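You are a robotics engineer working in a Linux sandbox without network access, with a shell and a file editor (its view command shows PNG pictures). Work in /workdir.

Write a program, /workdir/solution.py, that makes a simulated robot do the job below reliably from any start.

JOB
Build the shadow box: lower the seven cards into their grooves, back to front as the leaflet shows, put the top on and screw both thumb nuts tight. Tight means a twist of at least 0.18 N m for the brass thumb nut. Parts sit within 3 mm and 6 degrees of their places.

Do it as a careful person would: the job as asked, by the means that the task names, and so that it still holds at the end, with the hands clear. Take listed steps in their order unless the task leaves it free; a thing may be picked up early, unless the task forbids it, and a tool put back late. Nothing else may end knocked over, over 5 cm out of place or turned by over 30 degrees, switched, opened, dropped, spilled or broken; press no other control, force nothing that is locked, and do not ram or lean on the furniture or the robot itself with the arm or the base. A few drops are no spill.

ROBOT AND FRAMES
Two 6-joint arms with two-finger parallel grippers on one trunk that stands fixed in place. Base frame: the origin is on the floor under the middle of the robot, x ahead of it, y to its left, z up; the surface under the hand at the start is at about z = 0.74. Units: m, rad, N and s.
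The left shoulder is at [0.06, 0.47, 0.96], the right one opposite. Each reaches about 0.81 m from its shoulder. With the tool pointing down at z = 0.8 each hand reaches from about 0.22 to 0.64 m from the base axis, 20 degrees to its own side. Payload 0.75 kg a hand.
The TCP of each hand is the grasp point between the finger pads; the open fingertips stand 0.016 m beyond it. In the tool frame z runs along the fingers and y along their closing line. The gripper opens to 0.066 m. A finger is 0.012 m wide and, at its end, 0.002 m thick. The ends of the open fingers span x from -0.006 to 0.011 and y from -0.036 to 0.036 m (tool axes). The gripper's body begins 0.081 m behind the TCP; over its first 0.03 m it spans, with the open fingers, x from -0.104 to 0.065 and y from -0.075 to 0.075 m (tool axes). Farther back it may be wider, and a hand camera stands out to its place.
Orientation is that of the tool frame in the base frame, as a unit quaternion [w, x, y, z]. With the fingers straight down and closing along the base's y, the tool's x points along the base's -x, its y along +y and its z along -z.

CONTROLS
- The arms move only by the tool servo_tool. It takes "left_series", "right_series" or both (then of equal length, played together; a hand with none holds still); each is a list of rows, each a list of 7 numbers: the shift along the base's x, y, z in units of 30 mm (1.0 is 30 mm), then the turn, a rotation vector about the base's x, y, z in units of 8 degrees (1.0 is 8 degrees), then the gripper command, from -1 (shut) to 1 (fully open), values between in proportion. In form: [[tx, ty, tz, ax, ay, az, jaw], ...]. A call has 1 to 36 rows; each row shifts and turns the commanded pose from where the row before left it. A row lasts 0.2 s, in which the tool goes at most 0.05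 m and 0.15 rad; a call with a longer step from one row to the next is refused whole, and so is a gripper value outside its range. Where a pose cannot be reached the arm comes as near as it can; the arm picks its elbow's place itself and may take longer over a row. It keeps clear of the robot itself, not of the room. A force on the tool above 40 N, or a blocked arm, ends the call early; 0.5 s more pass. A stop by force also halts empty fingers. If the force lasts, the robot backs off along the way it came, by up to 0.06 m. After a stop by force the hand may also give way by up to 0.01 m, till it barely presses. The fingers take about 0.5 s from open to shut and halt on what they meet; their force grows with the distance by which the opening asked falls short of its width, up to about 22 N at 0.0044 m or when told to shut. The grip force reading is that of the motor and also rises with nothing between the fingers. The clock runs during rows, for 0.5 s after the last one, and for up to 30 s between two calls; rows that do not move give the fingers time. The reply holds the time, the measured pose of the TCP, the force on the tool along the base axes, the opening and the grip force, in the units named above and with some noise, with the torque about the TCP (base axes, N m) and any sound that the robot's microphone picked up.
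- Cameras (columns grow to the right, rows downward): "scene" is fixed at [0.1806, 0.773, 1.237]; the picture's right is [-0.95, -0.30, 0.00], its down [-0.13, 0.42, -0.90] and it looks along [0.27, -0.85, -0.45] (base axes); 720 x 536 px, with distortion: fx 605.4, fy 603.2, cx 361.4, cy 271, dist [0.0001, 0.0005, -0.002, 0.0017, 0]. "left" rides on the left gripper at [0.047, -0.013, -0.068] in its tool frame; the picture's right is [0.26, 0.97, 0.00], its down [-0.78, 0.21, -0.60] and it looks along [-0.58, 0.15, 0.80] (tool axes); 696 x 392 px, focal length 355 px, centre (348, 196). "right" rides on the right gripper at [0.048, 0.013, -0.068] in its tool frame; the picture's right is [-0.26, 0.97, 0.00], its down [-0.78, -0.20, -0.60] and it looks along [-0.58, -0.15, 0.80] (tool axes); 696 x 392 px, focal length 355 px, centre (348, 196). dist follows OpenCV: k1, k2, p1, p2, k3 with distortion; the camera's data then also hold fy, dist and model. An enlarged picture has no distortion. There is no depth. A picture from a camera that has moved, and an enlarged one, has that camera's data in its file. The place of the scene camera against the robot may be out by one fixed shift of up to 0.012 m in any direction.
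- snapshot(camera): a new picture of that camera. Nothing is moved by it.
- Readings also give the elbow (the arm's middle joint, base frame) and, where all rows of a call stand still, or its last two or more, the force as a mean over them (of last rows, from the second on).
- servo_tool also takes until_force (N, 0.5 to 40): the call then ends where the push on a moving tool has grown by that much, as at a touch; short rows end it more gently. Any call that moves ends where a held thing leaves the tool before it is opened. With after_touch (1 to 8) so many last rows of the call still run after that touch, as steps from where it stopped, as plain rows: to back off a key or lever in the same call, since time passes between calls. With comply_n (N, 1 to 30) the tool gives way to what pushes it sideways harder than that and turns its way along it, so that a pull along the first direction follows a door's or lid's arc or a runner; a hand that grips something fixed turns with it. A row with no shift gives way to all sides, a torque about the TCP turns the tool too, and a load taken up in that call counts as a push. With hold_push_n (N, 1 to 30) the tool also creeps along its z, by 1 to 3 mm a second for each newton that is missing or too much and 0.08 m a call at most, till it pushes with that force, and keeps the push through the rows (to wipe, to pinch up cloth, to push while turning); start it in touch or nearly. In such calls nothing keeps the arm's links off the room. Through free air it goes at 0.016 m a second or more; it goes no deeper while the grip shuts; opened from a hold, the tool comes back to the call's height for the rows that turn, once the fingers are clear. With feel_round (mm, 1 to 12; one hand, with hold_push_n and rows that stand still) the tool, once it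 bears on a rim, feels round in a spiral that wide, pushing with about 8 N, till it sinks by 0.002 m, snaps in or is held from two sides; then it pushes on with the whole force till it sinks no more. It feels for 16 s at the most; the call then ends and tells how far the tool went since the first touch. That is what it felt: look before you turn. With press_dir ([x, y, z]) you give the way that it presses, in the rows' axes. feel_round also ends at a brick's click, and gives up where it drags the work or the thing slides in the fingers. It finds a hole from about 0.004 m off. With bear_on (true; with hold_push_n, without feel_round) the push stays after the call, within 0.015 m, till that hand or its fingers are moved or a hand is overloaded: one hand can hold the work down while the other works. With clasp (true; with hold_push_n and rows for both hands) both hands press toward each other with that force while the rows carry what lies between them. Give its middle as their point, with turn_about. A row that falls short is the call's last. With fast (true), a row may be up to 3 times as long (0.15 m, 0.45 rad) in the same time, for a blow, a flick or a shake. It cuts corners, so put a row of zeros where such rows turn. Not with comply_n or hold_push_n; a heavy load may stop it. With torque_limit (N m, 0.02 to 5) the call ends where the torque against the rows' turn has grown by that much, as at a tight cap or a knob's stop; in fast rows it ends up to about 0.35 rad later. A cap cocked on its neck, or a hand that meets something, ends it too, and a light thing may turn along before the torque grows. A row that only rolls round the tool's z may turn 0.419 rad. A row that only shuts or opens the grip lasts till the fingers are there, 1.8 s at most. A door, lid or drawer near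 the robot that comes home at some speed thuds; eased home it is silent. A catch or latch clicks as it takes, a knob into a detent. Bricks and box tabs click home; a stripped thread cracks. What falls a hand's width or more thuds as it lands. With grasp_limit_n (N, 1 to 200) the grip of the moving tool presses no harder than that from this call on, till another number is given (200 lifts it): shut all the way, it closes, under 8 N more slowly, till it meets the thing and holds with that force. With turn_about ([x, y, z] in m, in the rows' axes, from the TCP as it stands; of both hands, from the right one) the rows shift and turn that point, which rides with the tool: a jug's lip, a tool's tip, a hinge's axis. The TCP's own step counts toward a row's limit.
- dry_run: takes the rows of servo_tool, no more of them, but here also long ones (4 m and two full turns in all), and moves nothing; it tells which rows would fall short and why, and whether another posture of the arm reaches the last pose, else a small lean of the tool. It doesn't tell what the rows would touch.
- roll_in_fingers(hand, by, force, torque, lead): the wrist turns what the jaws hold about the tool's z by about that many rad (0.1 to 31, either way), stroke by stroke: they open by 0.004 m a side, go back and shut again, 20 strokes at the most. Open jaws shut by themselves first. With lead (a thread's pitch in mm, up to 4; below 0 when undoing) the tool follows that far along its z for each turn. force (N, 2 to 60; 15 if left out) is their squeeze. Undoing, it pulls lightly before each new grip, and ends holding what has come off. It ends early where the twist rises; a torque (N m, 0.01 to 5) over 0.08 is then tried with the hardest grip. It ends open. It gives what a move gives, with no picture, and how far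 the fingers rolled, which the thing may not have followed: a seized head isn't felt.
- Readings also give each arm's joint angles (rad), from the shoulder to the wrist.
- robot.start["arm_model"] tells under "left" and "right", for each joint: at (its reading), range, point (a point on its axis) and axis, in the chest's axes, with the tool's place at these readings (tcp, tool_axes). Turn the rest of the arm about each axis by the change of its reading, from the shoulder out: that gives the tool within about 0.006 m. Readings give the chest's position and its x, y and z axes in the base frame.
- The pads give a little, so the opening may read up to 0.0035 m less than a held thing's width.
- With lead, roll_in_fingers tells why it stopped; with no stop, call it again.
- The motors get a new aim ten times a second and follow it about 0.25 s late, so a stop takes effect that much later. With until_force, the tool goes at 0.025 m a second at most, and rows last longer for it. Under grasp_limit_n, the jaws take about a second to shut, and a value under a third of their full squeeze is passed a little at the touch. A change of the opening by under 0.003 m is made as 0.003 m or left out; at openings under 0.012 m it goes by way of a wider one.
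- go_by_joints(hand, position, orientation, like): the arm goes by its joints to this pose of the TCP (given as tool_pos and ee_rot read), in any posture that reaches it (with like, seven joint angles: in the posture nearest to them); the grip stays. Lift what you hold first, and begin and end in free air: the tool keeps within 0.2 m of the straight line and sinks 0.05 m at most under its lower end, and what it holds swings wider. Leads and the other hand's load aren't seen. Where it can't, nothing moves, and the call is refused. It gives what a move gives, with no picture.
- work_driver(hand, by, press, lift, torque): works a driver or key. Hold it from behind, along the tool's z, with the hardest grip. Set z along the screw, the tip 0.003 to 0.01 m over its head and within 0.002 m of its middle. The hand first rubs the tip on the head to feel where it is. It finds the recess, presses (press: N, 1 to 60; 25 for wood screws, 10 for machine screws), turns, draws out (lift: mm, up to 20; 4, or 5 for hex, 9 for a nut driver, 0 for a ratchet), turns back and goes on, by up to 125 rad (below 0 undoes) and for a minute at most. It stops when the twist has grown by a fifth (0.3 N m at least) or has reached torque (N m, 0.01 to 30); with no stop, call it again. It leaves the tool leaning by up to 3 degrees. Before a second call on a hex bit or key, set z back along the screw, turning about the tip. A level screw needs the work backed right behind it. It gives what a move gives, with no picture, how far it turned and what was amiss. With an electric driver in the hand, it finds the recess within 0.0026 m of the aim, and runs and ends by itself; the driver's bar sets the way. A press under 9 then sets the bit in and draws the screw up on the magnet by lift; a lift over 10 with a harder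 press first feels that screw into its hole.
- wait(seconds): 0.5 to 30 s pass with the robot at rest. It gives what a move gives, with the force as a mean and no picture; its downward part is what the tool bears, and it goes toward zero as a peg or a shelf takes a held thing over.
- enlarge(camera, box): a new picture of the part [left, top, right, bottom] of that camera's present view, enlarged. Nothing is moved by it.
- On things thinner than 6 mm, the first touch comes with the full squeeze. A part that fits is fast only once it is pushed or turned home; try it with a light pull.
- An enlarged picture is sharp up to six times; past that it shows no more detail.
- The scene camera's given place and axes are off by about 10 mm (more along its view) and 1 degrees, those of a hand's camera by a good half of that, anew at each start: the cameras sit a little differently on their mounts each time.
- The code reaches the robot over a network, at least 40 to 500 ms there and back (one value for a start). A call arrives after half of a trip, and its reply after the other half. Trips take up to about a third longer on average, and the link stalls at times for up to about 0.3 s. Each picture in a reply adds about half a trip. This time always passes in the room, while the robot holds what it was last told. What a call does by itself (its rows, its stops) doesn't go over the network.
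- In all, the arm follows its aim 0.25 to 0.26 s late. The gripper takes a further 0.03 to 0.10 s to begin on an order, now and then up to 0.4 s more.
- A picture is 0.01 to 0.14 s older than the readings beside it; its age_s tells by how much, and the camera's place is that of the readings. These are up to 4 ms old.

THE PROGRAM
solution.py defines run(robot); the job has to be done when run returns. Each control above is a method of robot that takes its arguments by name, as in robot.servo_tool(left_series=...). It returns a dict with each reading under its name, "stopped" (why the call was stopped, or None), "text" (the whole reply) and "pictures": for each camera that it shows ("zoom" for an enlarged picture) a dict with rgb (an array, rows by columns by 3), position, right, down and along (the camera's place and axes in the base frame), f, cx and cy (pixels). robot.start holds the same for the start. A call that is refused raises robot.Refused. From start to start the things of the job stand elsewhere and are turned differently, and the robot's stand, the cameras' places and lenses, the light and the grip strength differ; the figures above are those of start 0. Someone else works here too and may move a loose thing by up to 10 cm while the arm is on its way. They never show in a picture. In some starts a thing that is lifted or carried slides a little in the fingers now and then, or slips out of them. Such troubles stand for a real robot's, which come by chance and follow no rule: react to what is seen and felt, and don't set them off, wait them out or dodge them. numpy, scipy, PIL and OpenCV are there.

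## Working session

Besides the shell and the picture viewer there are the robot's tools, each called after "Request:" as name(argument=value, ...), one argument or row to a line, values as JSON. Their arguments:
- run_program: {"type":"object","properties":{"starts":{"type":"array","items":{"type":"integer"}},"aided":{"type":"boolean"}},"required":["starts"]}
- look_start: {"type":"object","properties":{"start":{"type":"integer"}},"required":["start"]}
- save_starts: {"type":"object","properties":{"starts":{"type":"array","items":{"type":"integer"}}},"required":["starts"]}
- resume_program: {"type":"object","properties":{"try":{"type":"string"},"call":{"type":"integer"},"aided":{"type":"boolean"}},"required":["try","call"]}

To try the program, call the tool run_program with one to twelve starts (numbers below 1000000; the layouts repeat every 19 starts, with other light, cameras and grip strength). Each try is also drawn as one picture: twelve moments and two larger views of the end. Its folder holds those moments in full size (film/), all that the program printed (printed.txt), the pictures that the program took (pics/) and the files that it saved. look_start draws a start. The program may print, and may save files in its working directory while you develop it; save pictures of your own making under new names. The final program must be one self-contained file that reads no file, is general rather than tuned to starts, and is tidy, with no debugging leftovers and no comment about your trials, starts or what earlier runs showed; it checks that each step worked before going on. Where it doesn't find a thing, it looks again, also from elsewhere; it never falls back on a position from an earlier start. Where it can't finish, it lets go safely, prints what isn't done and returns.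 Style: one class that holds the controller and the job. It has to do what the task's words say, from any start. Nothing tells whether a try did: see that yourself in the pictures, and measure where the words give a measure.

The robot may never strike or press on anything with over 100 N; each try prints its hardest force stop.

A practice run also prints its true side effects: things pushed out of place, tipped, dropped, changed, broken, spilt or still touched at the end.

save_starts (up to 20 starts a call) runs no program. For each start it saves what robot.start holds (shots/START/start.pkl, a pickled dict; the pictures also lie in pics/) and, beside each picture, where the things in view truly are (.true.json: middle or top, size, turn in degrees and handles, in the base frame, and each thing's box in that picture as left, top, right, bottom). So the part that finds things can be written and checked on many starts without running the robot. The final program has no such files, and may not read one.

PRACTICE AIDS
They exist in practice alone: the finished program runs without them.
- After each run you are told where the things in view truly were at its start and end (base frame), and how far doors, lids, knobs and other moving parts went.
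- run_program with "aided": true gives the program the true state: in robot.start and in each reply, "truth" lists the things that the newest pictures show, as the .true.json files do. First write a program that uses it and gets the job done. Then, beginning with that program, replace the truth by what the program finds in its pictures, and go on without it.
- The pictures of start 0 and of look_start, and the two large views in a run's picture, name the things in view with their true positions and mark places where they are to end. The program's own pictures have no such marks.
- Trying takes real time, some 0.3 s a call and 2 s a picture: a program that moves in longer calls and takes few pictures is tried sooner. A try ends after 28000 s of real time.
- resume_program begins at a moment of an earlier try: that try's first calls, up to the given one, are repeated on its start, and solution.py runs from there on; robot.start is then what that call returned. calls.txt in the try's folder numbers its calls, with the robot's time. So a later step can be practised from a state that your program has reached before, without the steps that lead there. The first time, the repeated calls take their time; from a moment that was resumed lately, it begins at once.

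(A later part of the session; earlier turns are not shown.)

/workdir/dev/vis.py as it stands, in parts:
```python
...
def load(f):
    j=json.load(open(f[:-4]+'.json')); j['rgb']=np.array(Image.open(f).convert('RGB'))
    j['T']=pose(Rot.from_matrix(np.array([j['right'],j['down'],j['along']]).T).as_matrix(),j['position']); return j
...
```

```bash
cd /workdir && ls && cat dev/base.py && cat solution.py
```

```text
dev
pics
runs
shots
solution.py
start0
t.py
t2.py
tab.py
import numpy as np, time, pickle
from scipy.spatial.transform import Rotation as Rot
def Rq(q): return Rot.from_quat([q[1],q[2],q[3],q[0]]).as_matrix()
def rv(R): return Rot.from_matrix(R).as_rotvec()
def Rv(v): return Rot.from_rotvec(v).as_matrix()
DOWN=np.diag([-1.,1,-1])
def ori(yaw=0,lx=0,ly=0):
    return Rv(np.radians([lx,ly,0]))@Rv([0,0,np.radians(yaw)])@DOWN
class B:
    def __init__(s,robot):
        s.r=robot; s.last=robot.start; s.jaw={'left':1,'right':1}; s.log=[]
    def pose(s,h): return np.array(s.last[h+'_tool_pos']),Rq(s.last[h+'_ee_rot'])
    def call(s,name,**k):
        t=time.time(); r=getattr(s.r,name)(**k)
        if 'left_tool_pos' in r: s.last=r
        s.dt=time.time()-t
        return r
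    def rel(s,h,dp,dr,jaw=None,n=None,tail=0,**k):
        if jaw is not None: s.jaw[h]=jaw
        dp=np.array(dp,float);dr=np.array(dr,float)
        n=n or int(max(1,np.ceil(np.linalg.norm(dp)/0.03),np.ceil(np.linalg.norm(dr)/0.12)))
        rows=[list(dp/n/0.03)+list(np.degrees(dr)/n/8)+[s.jaw[h]]]*n+[[0]*6+[s.jaw[h]]]*tail
        return s.call('servo_tool',**{h+'_series':rows},**k)
    def go(s,h,p,R,jaw=None,**k):
        p0,R0=s.pose(h)
        r=s.rel(h,np.array(p)-p0,rv(R@R0.T),jaw,**k)
        p1,R1=s.pose(h)
        print(h,'err mm',np.round((p1-p)*1e3,1),'deg',np.round(np.degrees(rv(R1@R.T)),1),r['stopped'],'F',r[h+'_contact_force'],'t %.1f'%s.dt,list(r['pictures']))
        return r

class Arm:
    def __init__(s,m,chest):
        k=[0,1,3,4,5,6]
        s.at=np.array(m['at'])[k]; s.rng=np.array(m['range'])[k]
        s.pt=np.array(m['point'])[k]+chest; s.ax=np.array(m['axis'])[k]; s.ax/=np.linalg.norm(s.ax,axis=1)[:,None]
        s.tcp=np.array(m['tcp'])+chest; s.R=Rot.from_matrix(np.array(m['tool_axes']).T).as_matrix()
    def fk(s,q):
        R=np.eye(3);t=np.zeros(3);A=[];P=[]
        for i in range(6):
            A.append(R@s.ax[i]);P.append(R@s.pt[i]+t)
            Q=Rv(s.ax[i]*(q[i]-s.at[i])); t=R@(s.pt[i]-Q@s.pt[i])+t; R=R@Q
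        p=R@s.tcp+t;A=np.array(A);P=np.array(P)
        return p,R@s.R,np.vstack([np.cross(A,p-P).T,A.T])
    def ik(s,p,R,q):
        q=np.array(q,float)
        for i in range(60):
            p0,R0,J=s.fk(q); e=np.r_[p-p0,rv(R@R0.T)]
            if np.abs(e).max()<1e-6: break
            d=np.linalg.solve(J.T@J+1e-5*np.eye(6),J.T@e); q+=d/max(1,np.abs(d).max()/0.3)
        return q

def cam_mount(start,h):
    p=start['pictures'][h]; R=Rq(start[h+'_ee_rot']); t=np.array(start[h+'_tool_pos'])
    return R.T@(p['position']-t), R.T@np.array([p['right'],p['down'],p['along']]).T
def look_pose(start,h,T,az,el,dist):
    """camera looks at T, toward azimuth az (deg), el deg below the horizon"""
    c,C=cam_mount(start,h); a=C[:,2]
    az0=np.degrees(np.arctan2(a[1],-a[0]))
    az=np.radians(az);el=np.radians(el)
    d=np.array([np.cos(az)*np.cos(el),np.sin(az)*np.cos(el),-np.sin(el)])
    r=np.array([-np.sin(az),np.cos(az),0])
    y=np.array([0,1.,0]); y=y-a*(a@y); y/=np.linalg.norm(y)
    R=np.array([d,r,np.cross(d,r)]).T@np.array([a,y,np.cross(a,y)])
    return np.array(T)-d*dist-R@c,R
import sys; sys.path.insert(0,'/workdir/dev')
from base import *
K=[0,1,3,4,5,6]
def run(robot):
    b=B(robot); h='left'; out=open('out.txt','w'); rng=np.random.default_rng(0); log=[]
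    A=Arm(robot.start['arm_model'][h],np.array([0,0,.96]))
    def row(d): return list(d[:3]/0.03)+list(np.degrees(d[3:])/8)+[1]
    def err(p,R):
        p0,R0=b.pose(h); return np.r_[p-p0,rv(R@R0.T)]
    def nudge(p,R,band):
        e=err(p,R); q=np.array(b.last[h+'_joint angles'])[K]; J=A.fk(q)[2]; dq=np.linalg.solve(J,e)
        ex=band*np.clip(dq/0.001,-1,1); k=J@ex
        n=int(max(1,np.ceil(np.linalg.norm(e[:3])/0.02),np.ceil(np.linalg.norm(e[3:])/0.08)))
        rows=[row(k+e/n)]+[row(e/n)]*(n-1)+([row(0*k)]*1+[row(-k)] if band.any() else [])
        b.call('servo_tool',left_series=rows)
        e2=err(p,R); log.append((band,dq,ex,dq-np.linalg.solve(J,e2)))
        return '%5.1f %5.1f %5.1f %3.1f|'%(*(-e2[:3]*1e3),np.degrees(np.linalg.norm(e2[3:])))
    P=np.array([0.44,0.03,0.96]); R=ori(90,-28)
    b.go(h,P,R)
    for band in (np.zeros(6),np.array([0,22,0,0,0,0])*1e-3,np.array([3.5,22,4,4,5,4])*1e-3):
        print(band,file=out)
        for i in range(8):
            p=P+rng.uniform(-1,1,3)*[.006,.006,.015]; Rr=Rv(rng.normal(0,.01,3))@R
            s=''.join(nudge(p,Rr,band) for k in range(4)); b.call('wait',seconds=2)
            print(s,np.round(-err(p,Rr)[:3]*1e3,1),file=out)
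    out.close(); pickle.dump(log,open('log.pkl','wb'))
```

```bash
cd /workdir && cat dev/vis.py && cat dev/parts.py && cat dev/mont.py && ls dev runs shots | head -100
```

```text
import numpy as np, cv2, json
from scipy.spatial.transform import Rotation as Rot
from PIL import Image
MM=1e-3
def rotvec(R): return Rot.from_matrix(R).as_rotvec()
def rotmat(v): return Rot.from_rotvec(v).as_matrix()
def pose(R=None,p=(0,0,0)):
    T=np.eye(4); T[:3,3]=p
    if R is not None: T[:3,:3]=R
    return T
inv=np.linalg.inv
def apply(T,X): return np.asarray(X)@T[:3,:3].T+T[:3,3]
def twist(d): return pose(rotmat(d[3:]),d[:3])
def unit(v): return v/np.maximum(np.linalg.norm(v,axis=-1,keepdims=True),1e-12)

def loft(lo,hi,fine=False):
    lo,hi=np.array(lo,float)*MM,np.array(hi,float)*MM
    n=len(lo); nx=np.roll(np.arange(n),-1); mid=(lo.mean(0)+hi.mean(0))/2
    N=unit(np.vstack([np.cross(lo[nx]-lo,hi-lo),np.cross(lo[1]-lo[0],lo[2]-lo[1]),np.cross(hi[1]-hi[0],hi[2]-hi[1])]))
    P=np.vstack([lo,lo[:1],hi[:1]])
    N*=np.sign(((P-mid)*N).sum(1))[:,None]
    k=np.arange(n)
    return dict(hull=np.vstack([lo,hi]),planes=np.c_[N,(N*P).sum(1)],a=np.vstack([lo,lo,hi]),b=np.vstack([hi,lo[nx],hi[nx]]),
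                n1=N[np.r_[k,k,k]],n2=N[np.r_[k-1+n*(k==0),[n]*n,[n+1]*n]],fine=np.full(3*n,fine))
def box(x,y,z,fine=False):
    q=[(x[0],y[0]),(x[1],y[0]),(x[1],y[1]),(x[0],y[1])]
    return loft([p+(z[0],) for p in q],[p+(z[1],) for p in q],fine)
def cone(x,y,z,r,n=16,fine=False):
    a=np.arange(n)*2*np.pi/n
    return loft(*[np.c_[x+r[i]*np.cos(a),y+r[i]*np.sin(a),np.full(n,z[i])] for i in (0,1)],fine)
def model(solids):
    m={k:np.concatenate([s[k] for s in solids]) for k in ('a','b','n1','n2','fine')}
    m['crease']=(m['n1']*m['n2']).sum(1)<0.8
    m['hulls']=[s['hull'] for s in solids]
    m['planes']=np.vstack([s['planes'] for s in solids])
    m['first']=np.cumsum([0]+[len(s['planes']) for s in solids[:-1]])
    return m
def hidden(m,eye,X,margin=-0.00025):
    N,d=m['planes'][:,:3],m['planes'][:,3]+margin
    num=d-X@N.T; den=(eye-X)@N.T
    t=num/np.where(np.abs(den)<1e-12,1e-12,den)
    enter=np.maximum.reduceat(np.where(den<0,t,0),m['first'],axis=1)
    leave=np.minimum.reduceat(np.where(den>=0,t,1),m['first'],axis=1)
    return (np.maximum(enter,0)<np.minimum(leave,1)).any(1)
def project(pic,X):
    z=np.maximum(X[:,2],1e-3)
    return np.c_[pic['f']*X[:,0]/z+pic['cx'],pic['f']*X[:,1]/z+pic['cy']]
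def samples(pic,m,T,step=6,blockers=(),fine=True,pad=4):
    """T: model in camera"""
    eye=inv(T)[:3,3]
    f1=((eye-m['a'])*m['n1']).sum(1)>0; f2=((eye-m['a'])*m['n2']).sum(1)>0
    use=((f1!=f2)|(f1&f2&m['crease']))&(fine|~m['fine'])
    e=np.flatnonzero(use)
    L=np.linalg.norm(project(pic,apply(T,m['a'][e]))-project(pic,apply(T,m['b'][e])),axis=1)
    n=np.clip(np.round(L/step),L>2,150).astype(int)
    idx=np.repeat(e,n); t=(np.arange(n.sum())-np.repeat(np.cumsum(n)-n,n)+0.5)/np.repeat(n,n)
    D=m['b'][idx]-m['a'][idx]; X=m['a'][idx]+t[:,None]*D
    C=apply(T,X); uv=project(pic,C); h,w=pic['rgb'].shape[:2]
    ok=(C[:,2]>0.02)&(uv[:,0]>-pad*0+pad)&(uv[:,0]<w-pad)&(uv[:,1]>pad)&(uv[:,1]<h-pad)
    ok[ok]=~hidden(m,eye,X[ok])
    for b,Tb in blockers:
        Ti=inv(Tb); ok[ok]=~hidden(b,Ti[:3,3],apply(Ti,C[ok]),0.0005)
    return X[ok],unit(D[ok]),idx[ok],t[ok]
def normals(pic,T,X,D):
    uv=project(pic,apply(T,X)); t=unit(project(pic,apply(T,X+D*1e-4))-uv)
    return uv,np.c_[-t[:,1],t[:,0]]
def prep(pic):
    if 'tone' not in pic:
        pic['tone']=cv2.GaussianBlur(np.log(pic['rgb'].astype(np.float32)+25),(0,0),0.8)
    return pic['tone']
def find_edges(pic,uv,n,reach,keep=3,least=0.012):
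    img=prep(pic); s=np.arange(-reach-1,reach+1.01,0.5); t=np.c_[n[:,1],-n[:,0]]
    prof=0
    for o in (-2,0,2):
        P=(uv[:,None]+s[None,:,None]*n[:,None]+o*t[:,None]).astype(np.float32)
        prof=prof+cv2.remap(img,P[...,0],P[...,1],cv2.INTER_LINEAR,borderMode=cv2.BORDER_REPLICATE)/3
    g=np.sqrt(((prof[:,2:]-prof[:,:-2])**2).reshape(len(uv),len(s)-2,-1).mean(2))
    c=g[:,1:-1]; peak=np.where((c>g[:,:-2])&(c>=g[:,2:])&(c>least),c,0)
    k=np.argsort(-peak,axis=1)[:,:keep]; r=np.arange(len(uv))[:,None]
    a,b,c=g[r,k],g[r,k+1],g[r,k+2]
    off=s[k+2]+0.25*(a-c)/np.minimum(a-2*b+c,-1e-9)
    st=peak[r,k]; st=np.where(st>0.25*st[:,:1],st,0)
    return np.where(st>0,off,1e3),st
def jac(pic,T,X,n):
    C=apply(T,X); z=C[:,2]
    g=pic['f']/z[:,None]*np.c_[n,-(n*C[:,:2]).sum(1)/z]@T[:3,:3]
    return np.c_[g,np.cross(X,g)]
def refine(pic,m,T,sched=((8,False),(5,False),(3,True),(2,True)),blockers=(),prior=(0.02,0.1),step=6):
    T0=T.copy(); W=np.diag([prior[0]**-2]*3+[prior[1]**-2]*3)
    for reach,fine in sched:
        X,D,_,_=samples(pic,m,T,step,blockers,fine)
        if len(X)<10: return T,0,None
        uv,n=normals(pic,T,X,D); off,st=find_edges(pic,uv,n,reach+1); tgt=(uv*n).sum(1)[:,None]+off
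        for c in np.linspace(reach,max(reach/2,1.3),4):
            r=tgt-(project(pic,apply(T,X))*n).sum(1)[:,None]
            w=np.minimum(st/0.05,1)*np.maximum(1-(r/c)**2,0)**2
            k=w.argmax(1); i=np.arange(len(X)); r=r[i,k]; w=w[i,k]
            J=jac(pic,T,X,n); E=inv(T0)@T
            H=J.T@(J*w[:,None])/(c*c)+W
            T=T@twist(np.linalg.solve(H,J.T@(w*r)/(c*c)-W@np.r_[E[:3,3],rotvec(E[:3,:3])]))
    return T,w.mean(),H
def load(f):
    j=json.load(open(f[:-4]+'.json')); j['rgb']=np.array(Image.open(f).convert('RGB'))
    j['T']=pose(Rot.from_matrix(np.array([j['right'],j['down'],j['along']]).T).as_matrix(),j['position']); return j
def draw(pic,items,k=1,step=4,blockers=()):
    im=cv2.resize(pic['rgb'],None,fx=k,fy=k,interpolation=cv2.INTER_CUBIC)
    for (m,T),col in zip(items,[(0,255,0),(255,0,255),(0,255,255),(255,0,0)]*4):
        X,D,_,_=samples(pic,m,T,step/k,blockers)
        for u in (project(pic,apply(T,X))+0.5)*k-0.5:
            x,y=int(round(u[0])),int(round(u[1])); im[y,x]=col
    return im
def save(ims,cols=2,out='/workdir/pics/a.png'):
    h=max(i.shape[0] for i in ims); w=max(i.shape[1] for i in ims)
    W=np.zeros((h*((len(ims)+cols-1)//cols),w*min(cols,len(ims)),3),np.uint8)
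    for k,i in enumerate(ims): W[h*(k//cols):h*(k//cols)+i.shape[0],w*(k%cols):w*(k%cols)+i.shape[1]]=i
    Image.fromarray(W).save(out)

def responses(pic,k):
    key=('resp',k)
    if key not in pic:
        img=prep(pic)
        if k>2: img=cv2.GaussianBlur(img,(0,0),k/4)
        gx,gy=[cv2.Sobel(img,cv2.CV_32F,*d,scale=1/8) for d in ((1,0),(0,1))]
        a,b,c=[cv2.blur(v.mean(2),(3,3)) for v in (gx*gx,gy*gy,gx*gy)]
        mag=np.hypot(a-b,2*c)+1e-9; strong=np.minimum(np.sqrt(mag)/0.03,1)
        out=[]
        for t in np.arange(12)*np.pi/6:
            r=strong*np.maximum(((a-b)*np.float32(np.cos(t))+2*c*np.float32(np.sin(t)))/mag,0)**4
            r=cv2.GaussianBlur(cv2.dilate(r,np.ones((k+1,k+1))),(0,0),k/2)[::k,::k]
            out.append(r-0.6*cv2.GaussianBlur(r,(0,0),6))
        pic[key]=out
    return pic[key]
def silhouette(pic,m,T,k=1):
    h,w=pic['rgb'].shape[:2]; mask=np.zeros(((h+k-1)//k,(w+k-1)//k),np.uint8)
    for V in m['hulls']:
        C=apply(T,V)
        if C[:,2].min()>0.005: cv2.fillConvexPoly(mask,cv2.convexHull(np.int32(project(pic,C)/k*8)),1,shift=3)
    return mask
def search(pic,m,guesses,radius,k=3,blockers=(),best=4,slide=False):
    n=int(radius/k)+1; R=[np.pad(r,n+1) for r in responses(pic,k)]; found=[]
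    for T in guesses:
        X,D,_,_=samples(pic,m,T,3*k,blockers,False)
        if len(X)<10: continue
        uv,nr=normals(pic,T,X,D); b=np.round(np.arctan2(nr[:,1],nr[:,0])/np.pi*12).astype(int)%12
        S=0
        for (u,v),i in zip(np.round(uv/k).astype(int)+1,b): S=S+R[i][v:v+2*n+1,u:u+2*n+1]
        S=S/len(X); v,u=np.unravel_index(S.argmax(),S.shape)
        c=uv.mean(0)-[pic['cx'],pic['cy']]
        r0,r1=unit(np.r_[c,pic['f']]),unit(np.r_[c+[(u-n)*k,(v-n)*k],pic['f']])
        z=1/np.mean(1/apply(T,X)[:,2])*k/pic['f']
        found.append((S.max(),(pose(None,[(u-n)*z,(v-n)*z,0]) if slide else pose(rotmat(np.cross(r0,r1))))@T))
    return sorted(found,key=lambda t:-t[0])[:best]
def variants(T,centre,rolls=(-4,0,4),ranges=(0.95,1,1.05)):
    c=apply(T,centre)
    return [pose(None,c*(s-1))@pose(rotmat(unit(c)*np.radians(r)))@T for r in rolls for s in ranges]
def locate(pic,m,guesses,radius,k=3,blockers=(),slide=False,**kw):
    fits=[refine(pic,m,T,blockers=blockers,**kw) for _,T in search(pic,m,guesses,radius,k,blockers,4,slide)]
    return max(fits,key=lambda f:f[1],default=(None,0,None))
def topic(p):
    p=dict(p); p['T']=pose(Rot.from_matrix(np.array([p['right'],p['down'],p['along']]).T).as_matrix(),p['position']); return p
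from vis import *
FP=dict(zb=7,x0=-39.1,x1=39.1,yi=62.3,yo=74.8,zt=92.9,ys=67.9,xs=0.5,rs=2.5,zs=112,xr0=-39.2,xr1=-34.4,zr0=87.5,zr1=92.9,yp=55.2,zsill=14.4,xb0=35.2,xb1=39.2,zbk=92.9,
        r0=-31.35,pitch=9.1,rw=2.9,rt=0.7,rz0=87.5,rz1=93,ry=55.1,bx=47.2,by=82,yr=60.1)
def frame_model(P=FP):
    g=type('P',(),P)
    S=[box((-g.bx,g.bx),(-g.by,g.by),(0,g.zb)),box((g.xb0,g.xb1),(-g.yr,g.yr),(g.zb,g.zbk)),
       box((g.xr0,g.xr1),(-g.yr,g.yr),(g.zr0,g.zr1)),box((g.xr0,g.xr1),(-g.yr,g.yr),(g.zb,g.zsill),True)]
    for s in (1,-1):
        q=[(g.yr,g.zb),(g.yo,g.zb),(g.yo,g.zt),(g.yi,g.zt),(g.yr,g.rz0)]
        S+=[loft(*[[(x,s*y,z) for y,z in q] for x in (g.x0,g.x1)]),box((g.xr0,g.xr1),(s*g.yp,s*g.yr),(g.zsill,g.zr0),True),
            cone(g.xs,s*g.ys,(g.zt,g.zs),(g.rs,g.rs),12),cone(g.xs,s*g.ys,(g.zs,115),(g.rs,1),12,True)]
        for i in range(8):
            x=g.r0+g.pitch*i
            q=[(x-g.rw,g.zb),(x+g.rw,g.zb),(x+g.rw,g.rz0),(x+g.rt,g.rz1),(x-g.rt,g.rz1),(x-g.rw,g.rz0)]
            S.append(loft(*[[(a,s*y,b) for a,b in q] for y in (g.ry,g.yi)],True))
    return model(S)
CP=dict(t=1.1,w=59,h=84,cy=3,cz=4)
def card_model(P=CP):
    g=type('P',(),P)
    q=[(-g.w+g.cy,0),(g.w-g.cy,0),(g.w,g.cz),(g.w,g.h),(-g.w,g.h),(-g.w,g.cz)]
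    return model([loft(*[[(x,y,z) for y,z in q] for x in (-g.t,g.t)])])
GP=dict(xa=-1.07,xb=8.83,yt=1.53,xc=-13.82,xd=15.93,yb=17.68,y0=-0.05,y1=3.46,zt=16)
def finger_model(opening,P=GP):
    g=type('P',(),P); S=[]; w=opening*500
    for s in (1,-1):
        f=loft([(g.xa,s*(w+g.y0),g.zt),(g.xb,s*(w+g.y0),g.zt),(g.xb,s*(w+g.yt),g.zt),(g.xa,s*(w+g.yt),g.zt)],
               [(g.xc,s*(w+g.y1),-20),(g.xd,s*(w+g.y1),-20),(g.xd,s*(w+g.yb),-20),(g.xc,s*(w+g.yb),-20)])
        for k in ('a','b','n1','n2','fine'): f[k]=f[k][:8]
        S.append(f)
    m=model(S); m['crease'][:]=False
    return m
def mount(h):
    s=1 if h=='left' else -1
    return pose(Rot.from_matrix(np.array([[s*.256,.9667,0],[-.776,s*.2056,-.596],[-.5766,s*.1528,.8027]]).T).as_matrix(),[.0474,-s*.01255,-.06655])
def dark_pic(p):
    p={k:p[k] for k in ('rgb','f','cx','cy')}; v=p['rgb'].max(2).astype(np.float32)
    p['tone']=cv2.GaussianBlur(np.log(np.clip(v+25,75,150)),(0,0),0.8)[...,None].repeat(3,2); return p
def hand_eye(h,p,o):
    G=[pose(None,[x,y,z])@inv(mount(h)) for x in (-.006,0,.006) for y in (-.006,0,.006) for z in np.arange(-.016,.017,.004)]
    T,q,H=locate(dark_pic(p),finger_model(o),G,21,3,slide=True,prior=(0.01,0.006),sched=((10,0),(8,0),(5,0),(3,0),(2,0)))
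    return inv(T),q
import sys,glob
from PIL import Image,ImageDraw
def mont(fs,out,cols=3,w=600):
    ims=[Image.open(f).convert('RGB') for f in fs]
    h=max(int(i.height*w/i.width) for i in ims)
    W=Image.new('RGB',(w*min(cols,len(ims)),h*((len(ims)+cols-1)//cols)))
    for k,(i,f) in enumerate(zip(ims,fs)):
        i=i.resize((w,int(i.height*w/i.width)),Image.LANCZOS); ImageDraw.Draw(i).text((3,3),f.split('/')[-1],fill=(255,255,0)); W.paste(i,(w*(k%cols),h*(k//cols)))
    W.save(out)
if __name__=='__main__': mont(sys.argv[3:],'/workdir/pics/a.png',int(sys.argv[1]),int(sys.argv[2]))
dev:
__pycache__
ba.py
base.py
mont.py
parts.py
vis.py

runs:
002_start1
003_start7
004_start18
005_start18
006_start18
007_start7
008_start18
008_start6
008_start7
010_start18
010_start6
011_start7
012_start7

shots:
0
1
10
11
12
13
14
15
16
17
18
19
2
20
21
22
23
24
25
26
27
28
29
3
30
31
32
33
34
35
36
37
38
4
5
6
7
8
9
```

View /workdir/start0/pics/000_scene.png

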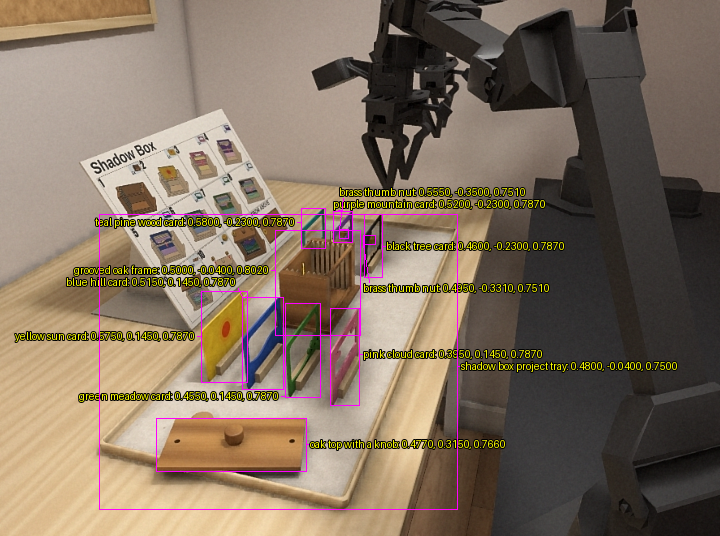

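```bash
cd /workdir && ls shots/0 shots/0/pics && cat shots/0/pics/000_scene.true.json | head -c 3500; cat tab.py; ls runs/010_start18 runs/010_start18/pics | head -80
```

```text
shots/0:
pics
start.pkl

shots/0/pics:
000_left.json
000_left.png
000_left.true.json
000_right.json
000_right.png
000_right.true.json
000_scene.json
000_scene.png
000_scene.true.json
{"time_s": 0.0, "things": [{"name": "black tree card", "centre": [0.46, -0.23, 0.787], "size": [0.118, 0.002, 0.084], "yaw": -90.0, "tilt": 0, "foot_top_z": [0.745, 0.829], "box": [364, 214, 382, 277]}, {"name": "green meadow card", "centre": [0.455, 0.145, 0.787], "size": [0.118, 0.002, 0.084], "yaw": -90.0, "tilt": 0, "foot_top_z": [0.745, 0.829], "box": [285, 303, 320, 397]}, {"name": "teal pine wood card", "centre": [0.58, -0.23, 0.787], "size": [0.118, 0.002, 0.084], "yaw": -90.0, "tilt": 0, "foot_top_z": [0.745, 0.829], "box": [301, 208, 325, 248]}, {"name": "blue hill card", "centre": [0.515, 0.145, 0.787], "size": [0.118, 0.002, 0.084], "yaw": -90.0, "tilt": 0, "foot_top_z": [0.745, 0.829], "box": [242, 297, 283, 389]}, {"name": "purple mountain card", "centre": [0.52, -0.23, 0.787], "size": [0.118, 0.002, 0.084], "yaw": -90.0, "tilt": 0, "foot_top_z": [0.745, 0.829], "box": [333, 211, 352, 242]}, {"name": "pink cloud card", "centre": [0.395, 0.145, 0.787], "size": [0.118, 0.002, 0.084], "yaw": -90.0, "tilt": 0, "foot_top_z": [0.745, 0.829], "box": [330, 308, 359, 405]}, {"name": "yellow sun card", "centre": [0.575, 0.145, 0.787], "size": [0.118, 0.002, 0.084], "yaw": -90.0, "tilt": 0, "foot_top_z": [0.745, 0.829], "box": [201, 291, 247, 382]}, {"name": "oak top with a knob", "centre": [0.477, 0.315, 0.766], "size": [0.16, 0.087, 0.023], "yaw": 18.0, "tilt": 2, "foot_top_z": [0.752, 0.78], "box": [156, 418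, 306, 471]}, {"name": "brass thumb nut", "centre": [0.555, -0.35, 0.751], "size": [0.026, 0.026, 0.013], "yaw": 90.0, "tilt": 0, "foot_top_z": [0.745, 0.758], "box": [339, 229, 348, 238]}, {"name": "brass thumb nut", "centre": [0.495, -0.331, 0.751], "size": [0.026, 0.026, 0.013], "yaw": 154.0, "tilt": 0, "foot_top_z": [0.745, 0.758], "box": [363, 235, 375, 244]}, {"name": "grooved oak frame", "centre": [0.5, -0.04, 0.802], "size": [0.164, 0.094, 0.115], "yaw": -90.0, "tilt": 0, "foot_top_z": [0.745, 0.86], "box": [275, 230, 360, 335]}, {"name": "shadow box project tray", "centre": [0.48, -0.04, 0.75], "size": [0.8, 0.31, 0.021], "yaw": -90.0, "tilt": 0, "foot_top_z": [0.74, 0.761], "box": [99, 214, 457, 509]}]}import json,glob,pickle,numpy as np
for s in range(19):
    T={}
    for c in ('scene','left','right'):
        for t in json.load(open(f'shots/{s}/pics/000_{c}.true.json'))['things']:
            T[(t['name'],tuple(t['centre']))]=t
    st=pickle.load(open(f'shots/{s}/start.pkl','rb'))
    print('---',s,'L',st['left_tool_pos'],'R',st['right_tool_pos'],'cam',st['pictures']['scene']['position'],st['pictures']['scene']['f'],st['pictures']['left']['f'],st['pictures']['left']['rgb'].shape, st['arm_model']['left']['point'][1],st['chest position'])
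    print('; '.join(f"{k[0].split()[0]} {t['centre']} y{t['yaw']} t{t['tilt']}" + (f" {t['size']}" if k[0][:3] in('oak','gro','bla') else '') for k,t in sorted(T.items())))
runs/010_start18:
calls.txt
film
film.png
log.pkl
pics
printed.txt
solution.py

runs/010_start18/pics:
000_left.json
000_left.png
000_right.json
000_right.png
000_scene.json
000_scene.png
005_left.json
005_left.png
006_right.json
006_right.png
008_left.json
008_left.png
009_right.json
009_right.png
011_left.json
011_left.png
014_left.json
014_left.png
016_left.json
016_left.png
019_left.json
019_left.png
021_left.json
021_left.png
023_left.json
023_left.png
026_left.json
026_left.png
028_left.json
028_left.png
030_left.json
030_left.png
033_left.json
033_left.png
035_left.json
035_left.png
037_left.json
037_left.png
040_left.json
040_left.png
042_left.json
042_left.png
046_right.json
046_right.png
048_right.json
048_right.png
050_right.json
050_right.png
053_right.json
053_right.png
055_right.json
055_right.png
057_right.json
057_right.png
060_right.json
060_right.png
062_right.json
062_right.png
064_right.json
064_right.png
067_right.json
067_right.png
069_right.json
069_right.png
071_right.json
071_right.png
073_right.json
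073_right.png
076_right.json
076_right.png
```

```bash
cd /workdir && cat > t.py <<'E'
import json,glob,pickle,numpy as np
for s in range(19):
    T={}
    for s2 in (s,s+19):
      for c in ('scene','left','right'):
        for t in json.load(open(f'shots/{s2}/pics/000_{c}.true.json'))['things']:
            T[(t['name'],tuple(t['centre']))]=t
    st=pickle.load(open(f'shots/{s}/start.pkl','rb'))
    def f(n): return [(k[1],t['yaw'],t['tilt']) for k,t in T.items() if k[0].startswith(n)]
    print(s,'fr',f('groo')[0][0][:2],'lid',f('oak'),'nut',[a[0][:2] for a in f('brass')],'L',np.round(st['left_tool_pos'],2),'R',np.round(st['right_tool_pos'],2),'sh',np.round(st['arm_model']['left']['point'][1],3),st['chest position'])
print(st['arm_model'])
E
python3 t.py
```

```text
0 fr (0.5, -0.04) lid [((0.477, 0.315, 0.766), 17.0, 2)] nut [(0.555, -0.35), (0.495, -0.331)] L [0.35 0.06 1.02] R [ 0.35 -0.23  1.02] sh [0.06 0.47 0.  ] [0.0001, -0.0001, 0.9599]
1 fr (0.55, 0.01) lid [((0.505, 0.377, 0.767), -41.0, 2)] nut [(0.605, -0.3), (0.535, -0.3)] L [0.37 0.66 0.98] R [ 0.36 -0.28  1.11] sh [0.06 0.47 0.  ] [0.0001, -0.0, 0.9599]
2 fr (0.5, 0.01) lid [((0.374, 0.352, 0.767), 17.0, 0)] nut [(0.555, -0.3), (0.478, -0.32)] L [0.34 0.09 1.02] R [ 0.4  -0.26  1.02] sh [0.06 0.47 0.  ] [0.0, 0.0001, 0.9602]
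3 fr (0.5, 0.01) lid [((0.559, 0.397, 0.767), -112.0, 2)] nut [(0.537, -0.308), (0.485, -0.3)] L [0.29 0.05 1.04] R [ 0.4  -0.32  1.02] sh [0.06 0.47 0.  ] [0.0, -0.0, 0.9601]
4 fr (0.499, 0.01) lid [((0.58, 0.313, 0.766), -179.0, 2)] nut [(0.565, -0.317), (0.485, -0.3)] L [0.35 0.05 0.99] R [ 0.38 -0.25  1.05] sh [0.06 0.47 0.  ] [0.0002, -0.0, 0.9602]
5 fr (0.5, 0.01) lid [((0.552, 0.403, 0.767), -144.0, 2)] nut [(0.555, -0.3), (0.485, -0.3)] L [0.34 0.1  1.04] R [ 0.36 -0.21  1.02] sh [0.06 0.47 0.  ] [0.0001, 0.0, 0.9602]
6 fr (0.399, 0.01) lid [((0.431, 0.401, 0.767), 107.0, 2)] nut [(0.455, -0.3), (0.385, -0.3)] L [0.34 0.09 1.04] R [ 0.29 -0.2   1.11] sh [0.06 0.47 0.  ] [0.0001, 0.0001, 0.9601]
7 fr (0.45, 0.01) lid [((0.379, 0.382, 0.765), 44.0, 6)] nut [(0.505, -0.3), (0.435, -0.3)] L [0.34 0.1  1.03] R [ 0.38 -0.28  1.07] sh [0.06 0.47 0.  ] [0.0001, -0.0001, 0.9601]
8 fr (0.5, 0.01) lid [((0.588, 0.368, 0.767), 174.0, 0)] nut [(0.571, -0.312), (0.485, -0.3)] L [0.35 0.06 0.99] R [ 0.45 -0.34  1.02] sh [0.06 0.47 0.  ] [-0.0001, -0.0001, 0.96]
9 fr (0.499, 0.01) lid [((0.406, 0.357, 0.764), -112.0, 5)] nut [(0.555, -0.3), (0.473, -0.295)] L [0.37 0.66 0.98] R [ 0.34 -0.24  1.02] sh [0.06 0.47 0.  ] [-0.0, -0.0, 0.9601]
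10 fr (0.55, 0.01) lid [((0.477, 0.325, 0.763), 3.0, 5)] nut [(0.588, -0.32), (0.535, -0.3)] L [0.34 0.1  1.01] R [ 0.38 -0.27  1.03] sh [0.06 0.47 0.  ] [0.0001, -0.0, 0.9598]
11 fr (0.45, -0.09) lid [((0.413, 0.274, 0.766), 100.0, 2)] nut [(0.505, -0.4), (0.435, -0.4)] L [ 0.29 -0.02  0.99] R [ 0.35 -0.35  1.03] sh [0.06 0.47 0.  ] [0.0002, -0.0001, 0.9599]
12 fr (0.5, 0.01) lid [((0.406, 0.353, 0.766), -6.0, 1)] nut [(0.555, -0.3), (0.485, -0.3)] L [0.34 0.09 1.04] R [ 0.46 -0.38  1.05] sh [0.06 0.47 0.  ] [-0.0, -0.0002, 0.96]
13 fr (0.449, 0.01) lid [((0.465, 0.363, 0.766), -63.0, 2)] nut [(0.498, -0.28), (0.439, -0.284)] L [0.29 0.05 1.07] R [ 0.33 -0.26  1.1 ] sh [0.06 0.47 0.  ] [-0.0, -0.0001, 0.9601]
14 fr (0.55, -0.04) lid [((0.432, 0.289, 0.766), -12.0, 1)] nut [(0.585, -0.356), (0.535, -0.35)] L [0.35 0.08 0.99] R [ 0.33 -0.26  1.11] sh [0.06 0.47 0.  ] [0.0001, 0.0002, 0.96]
15 fr (0.55, -0.04) lid [((0.494, 0.358, 0.767), 73.0, 0)] nut [(0.605, -0.35), (0.535, -0.35)] L [0.35 0.08 1.03] R [ 0.38 -0.27  1.07] sh [0.06 0.47 0.  ] [0.0001, 0.0, 0.9601]
16 fr (0.549, 0.01) lid [((0.513, 0.4, 0.767), -153.0, 8), ((0.513, 0.401, 0.767), -153.0, 8)] nut [(0.613, -0.295), (0.535, -0.3)] L [0.37 0.67 1.04] R [ 0.3  -0.19  1.12] sh [0.06 0.47 0.  ] [-0.0002, -0.0001, 0.9598]
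17 fr (0.449, -0.09) lid [((0.435, 0.288, 0.767), -173.0, 3)] nut [(0.493, -0.414), (0.428, -0.412)] L [0.35 0.   0.99] R [ 0.35 -0.42  1.03] sh [0.06 0.47 0.  ] [0.0, -0.0003, 0.96]
18 fr (0.399, 0.01) lid [((0.465, 0.379, 0.767), 130.0, 0)] nut [(0.455, -0.3), (0.385, -0.3)] L [0.35 0.06 0.99] R [ 0.45 -0.38  1.01] sh [0.06 0.47 0.  ] [0.0, 0.0001, 0.9601]
{'left': {'at': [0.96028, 0.55379, 0.0, 1.00409, 0.0007, 1.59837, 0.95941], 'range': [[-3.05433, 3.05433], [-1.81514, 1.22173], [0.0, 0.0], [0.03491, 3.10669], [-3.05433, 3.05433], [-1.8326, 2.19911], [-3.05433, 3.05433]], 'point': [[0.06, 0.47, -0.048], [0.06, 0.47, 0.0], [0.06, 0.47, 0.0], [0.1795, 0.2992, 0.2239], [0.2941, 0.1354, 0.2265], [0.3514, 0.0535, 0.2278], [0.3505, 0.0547, 0.123]], 'axis': [[0.0, 0.0, -1.0], [0.8194, 0.5733, 0.0], [0.0, 0.0, 0.0], [0.8194, 0.5733, 0.0], [-0.5732, 0.8193, -0.013], [0.8194, 0.5733, -0.0007], [0.0089, -0.0115, 0.9999]], 'slides': [False, False, False, False, False, False, False], 'tcp': [0.3497, 0.0557, 0.028], 'tool_axes': [[-1.0, 0.0001, 0.0081], [0.0002, 0.9999, 0.0115], [-0.0081, 0.0115, -0.9999]]}, 'right': {'at': [0.22462, 0.16633, 0.0, 1.52263, 0.00105, 1.4659, 0.22218], 'range': [[-3.05433, 3.05433], [-1.81514, 1.22173], [0.0, 0.0], [0.03491, 3.10669], [-3.05433, 3.05433], [-1.8326, 2.19911], [-3.05433, 3.05433]], 'point': [[0.06, -0.47, -0.0481], [0.06, -0.47, 0.0], [0.06, -0.47, 0.0], [0.1657, -0.4458, 0.286], [0.3593, -0.4016, 0.2624], [0.4561, -0.3795, 0.2506], [0.4547, -0.3797, 0.1459]], 'axis': [[0.0, 0.0, 1.0], [-0.2228, 0.9749, 0.0], [0.0, 0.0, 0.0], [-0.2228, 0.9749, 0.0], [0.9681, 0.2213, -0.1179], [-0.2227, 0.9749, 0.001], [-0.0132, -0.002, -0.9999]], 'slides': [False, False, False, False, False, False, False], 'tcp': [0.4535, -0.3799, 0.0509], 'tool_axes':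 [[-0.9999, -0.0016, 0.0125], [-0.0017, 1.0, -0.002], [-0.0124, -0.002, -0.9999]]}}
```

```bash
cd /workdir && python3 dev/mont.py 2 696 shots/0/pics/000_left.png shots/0/pics/000_right.png runs/010_start18/pics/005_left.png runs/010_start18/pics/006_right.png runs/010_start18/pics/011_left.png runs/010_start18/pics/021_left.png; head -20 runs/010_start18/calls.txt; cat runs/010_start18/solution.py
```

```text
1 2.6 s servo_tool
2 4.0 s servo_tool
3 5.4 s servo_tool
4 5.5 s snapshot
5 5.7 s snapshot
6 7.2 s servo_tool
7 7.3 s snapshot
8 7.4 s snapshot
9 9.7 s servo_tool
10 9.8 s snapshot
11 11.7 s servo_tool
12 11.8 s snapshot
13 13.5 s servo_tool
14 13.6 s snapshot
15 16.8 s servo_tool
16 16.9 s snapshot
17 19.0 s servo_tool
18 19.1 s snapshot
19 21.2 s servo_tool
20 21.3 s snapshot
import sys; sys.path.insert(0,'/workdir/dev')
from base import *
import io,contextlib
def run(robot):
  with contextlib.redirect_stdout(io.StringIO()):
    b=B(robot); log=[]
    def snap(h,tag):
        r=b.call('snapshot',camera=h); log.append((tag,h,r['pictures'][h],{k:v for k,v in b.last.items() if k!='pictures'}))
    F=[np.array(t['centre']) for t in robot.start['truth'] if 'frame' in t['name']][0]
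    b.go('left',[0.35,0.35,1.0],ori(0)); b.go('right',[0.35,-0.35,1.0],ori(0))
    for j in (0,1):
        b.call('servo_tool',left_series=[[0]*6+[j]]*3,right_series=[[0]*6+[j]]*3)
        snap('left','jaw'); snap('right','jaw')
    for h,sg in (('left',1),('right',-1)):
        for az,el,d in ((45,35,0.3),(85,30,0.3),(85,60,0.3),(0,45,0.26),(45,55,0.36),(60,25,0.45)):
            p,R=look_pose(robot.start,h,F,-az*sg,el,d)
            b.go(h,p,R); snap(h,'view')
        for yaw in (-90,-45,0,45,90):
            b.go(h,F+[-0.02,0.07*sg,0.17],ori(yaw*sg,-10*sg)); snap(h,'roll')
        for yaw,lean in ((90,28),(90,45),(60,28)):
            b.go(h,F+[0,0.0*sg,0.17],ori(yaw*sg,-lean*sg)); snap(h,'lean')
        b.go(h,[0.35,0.35*sg,1.0],ori(0))
    pickle.dump((robot.start,log),open('log.pkl','wb'))
```

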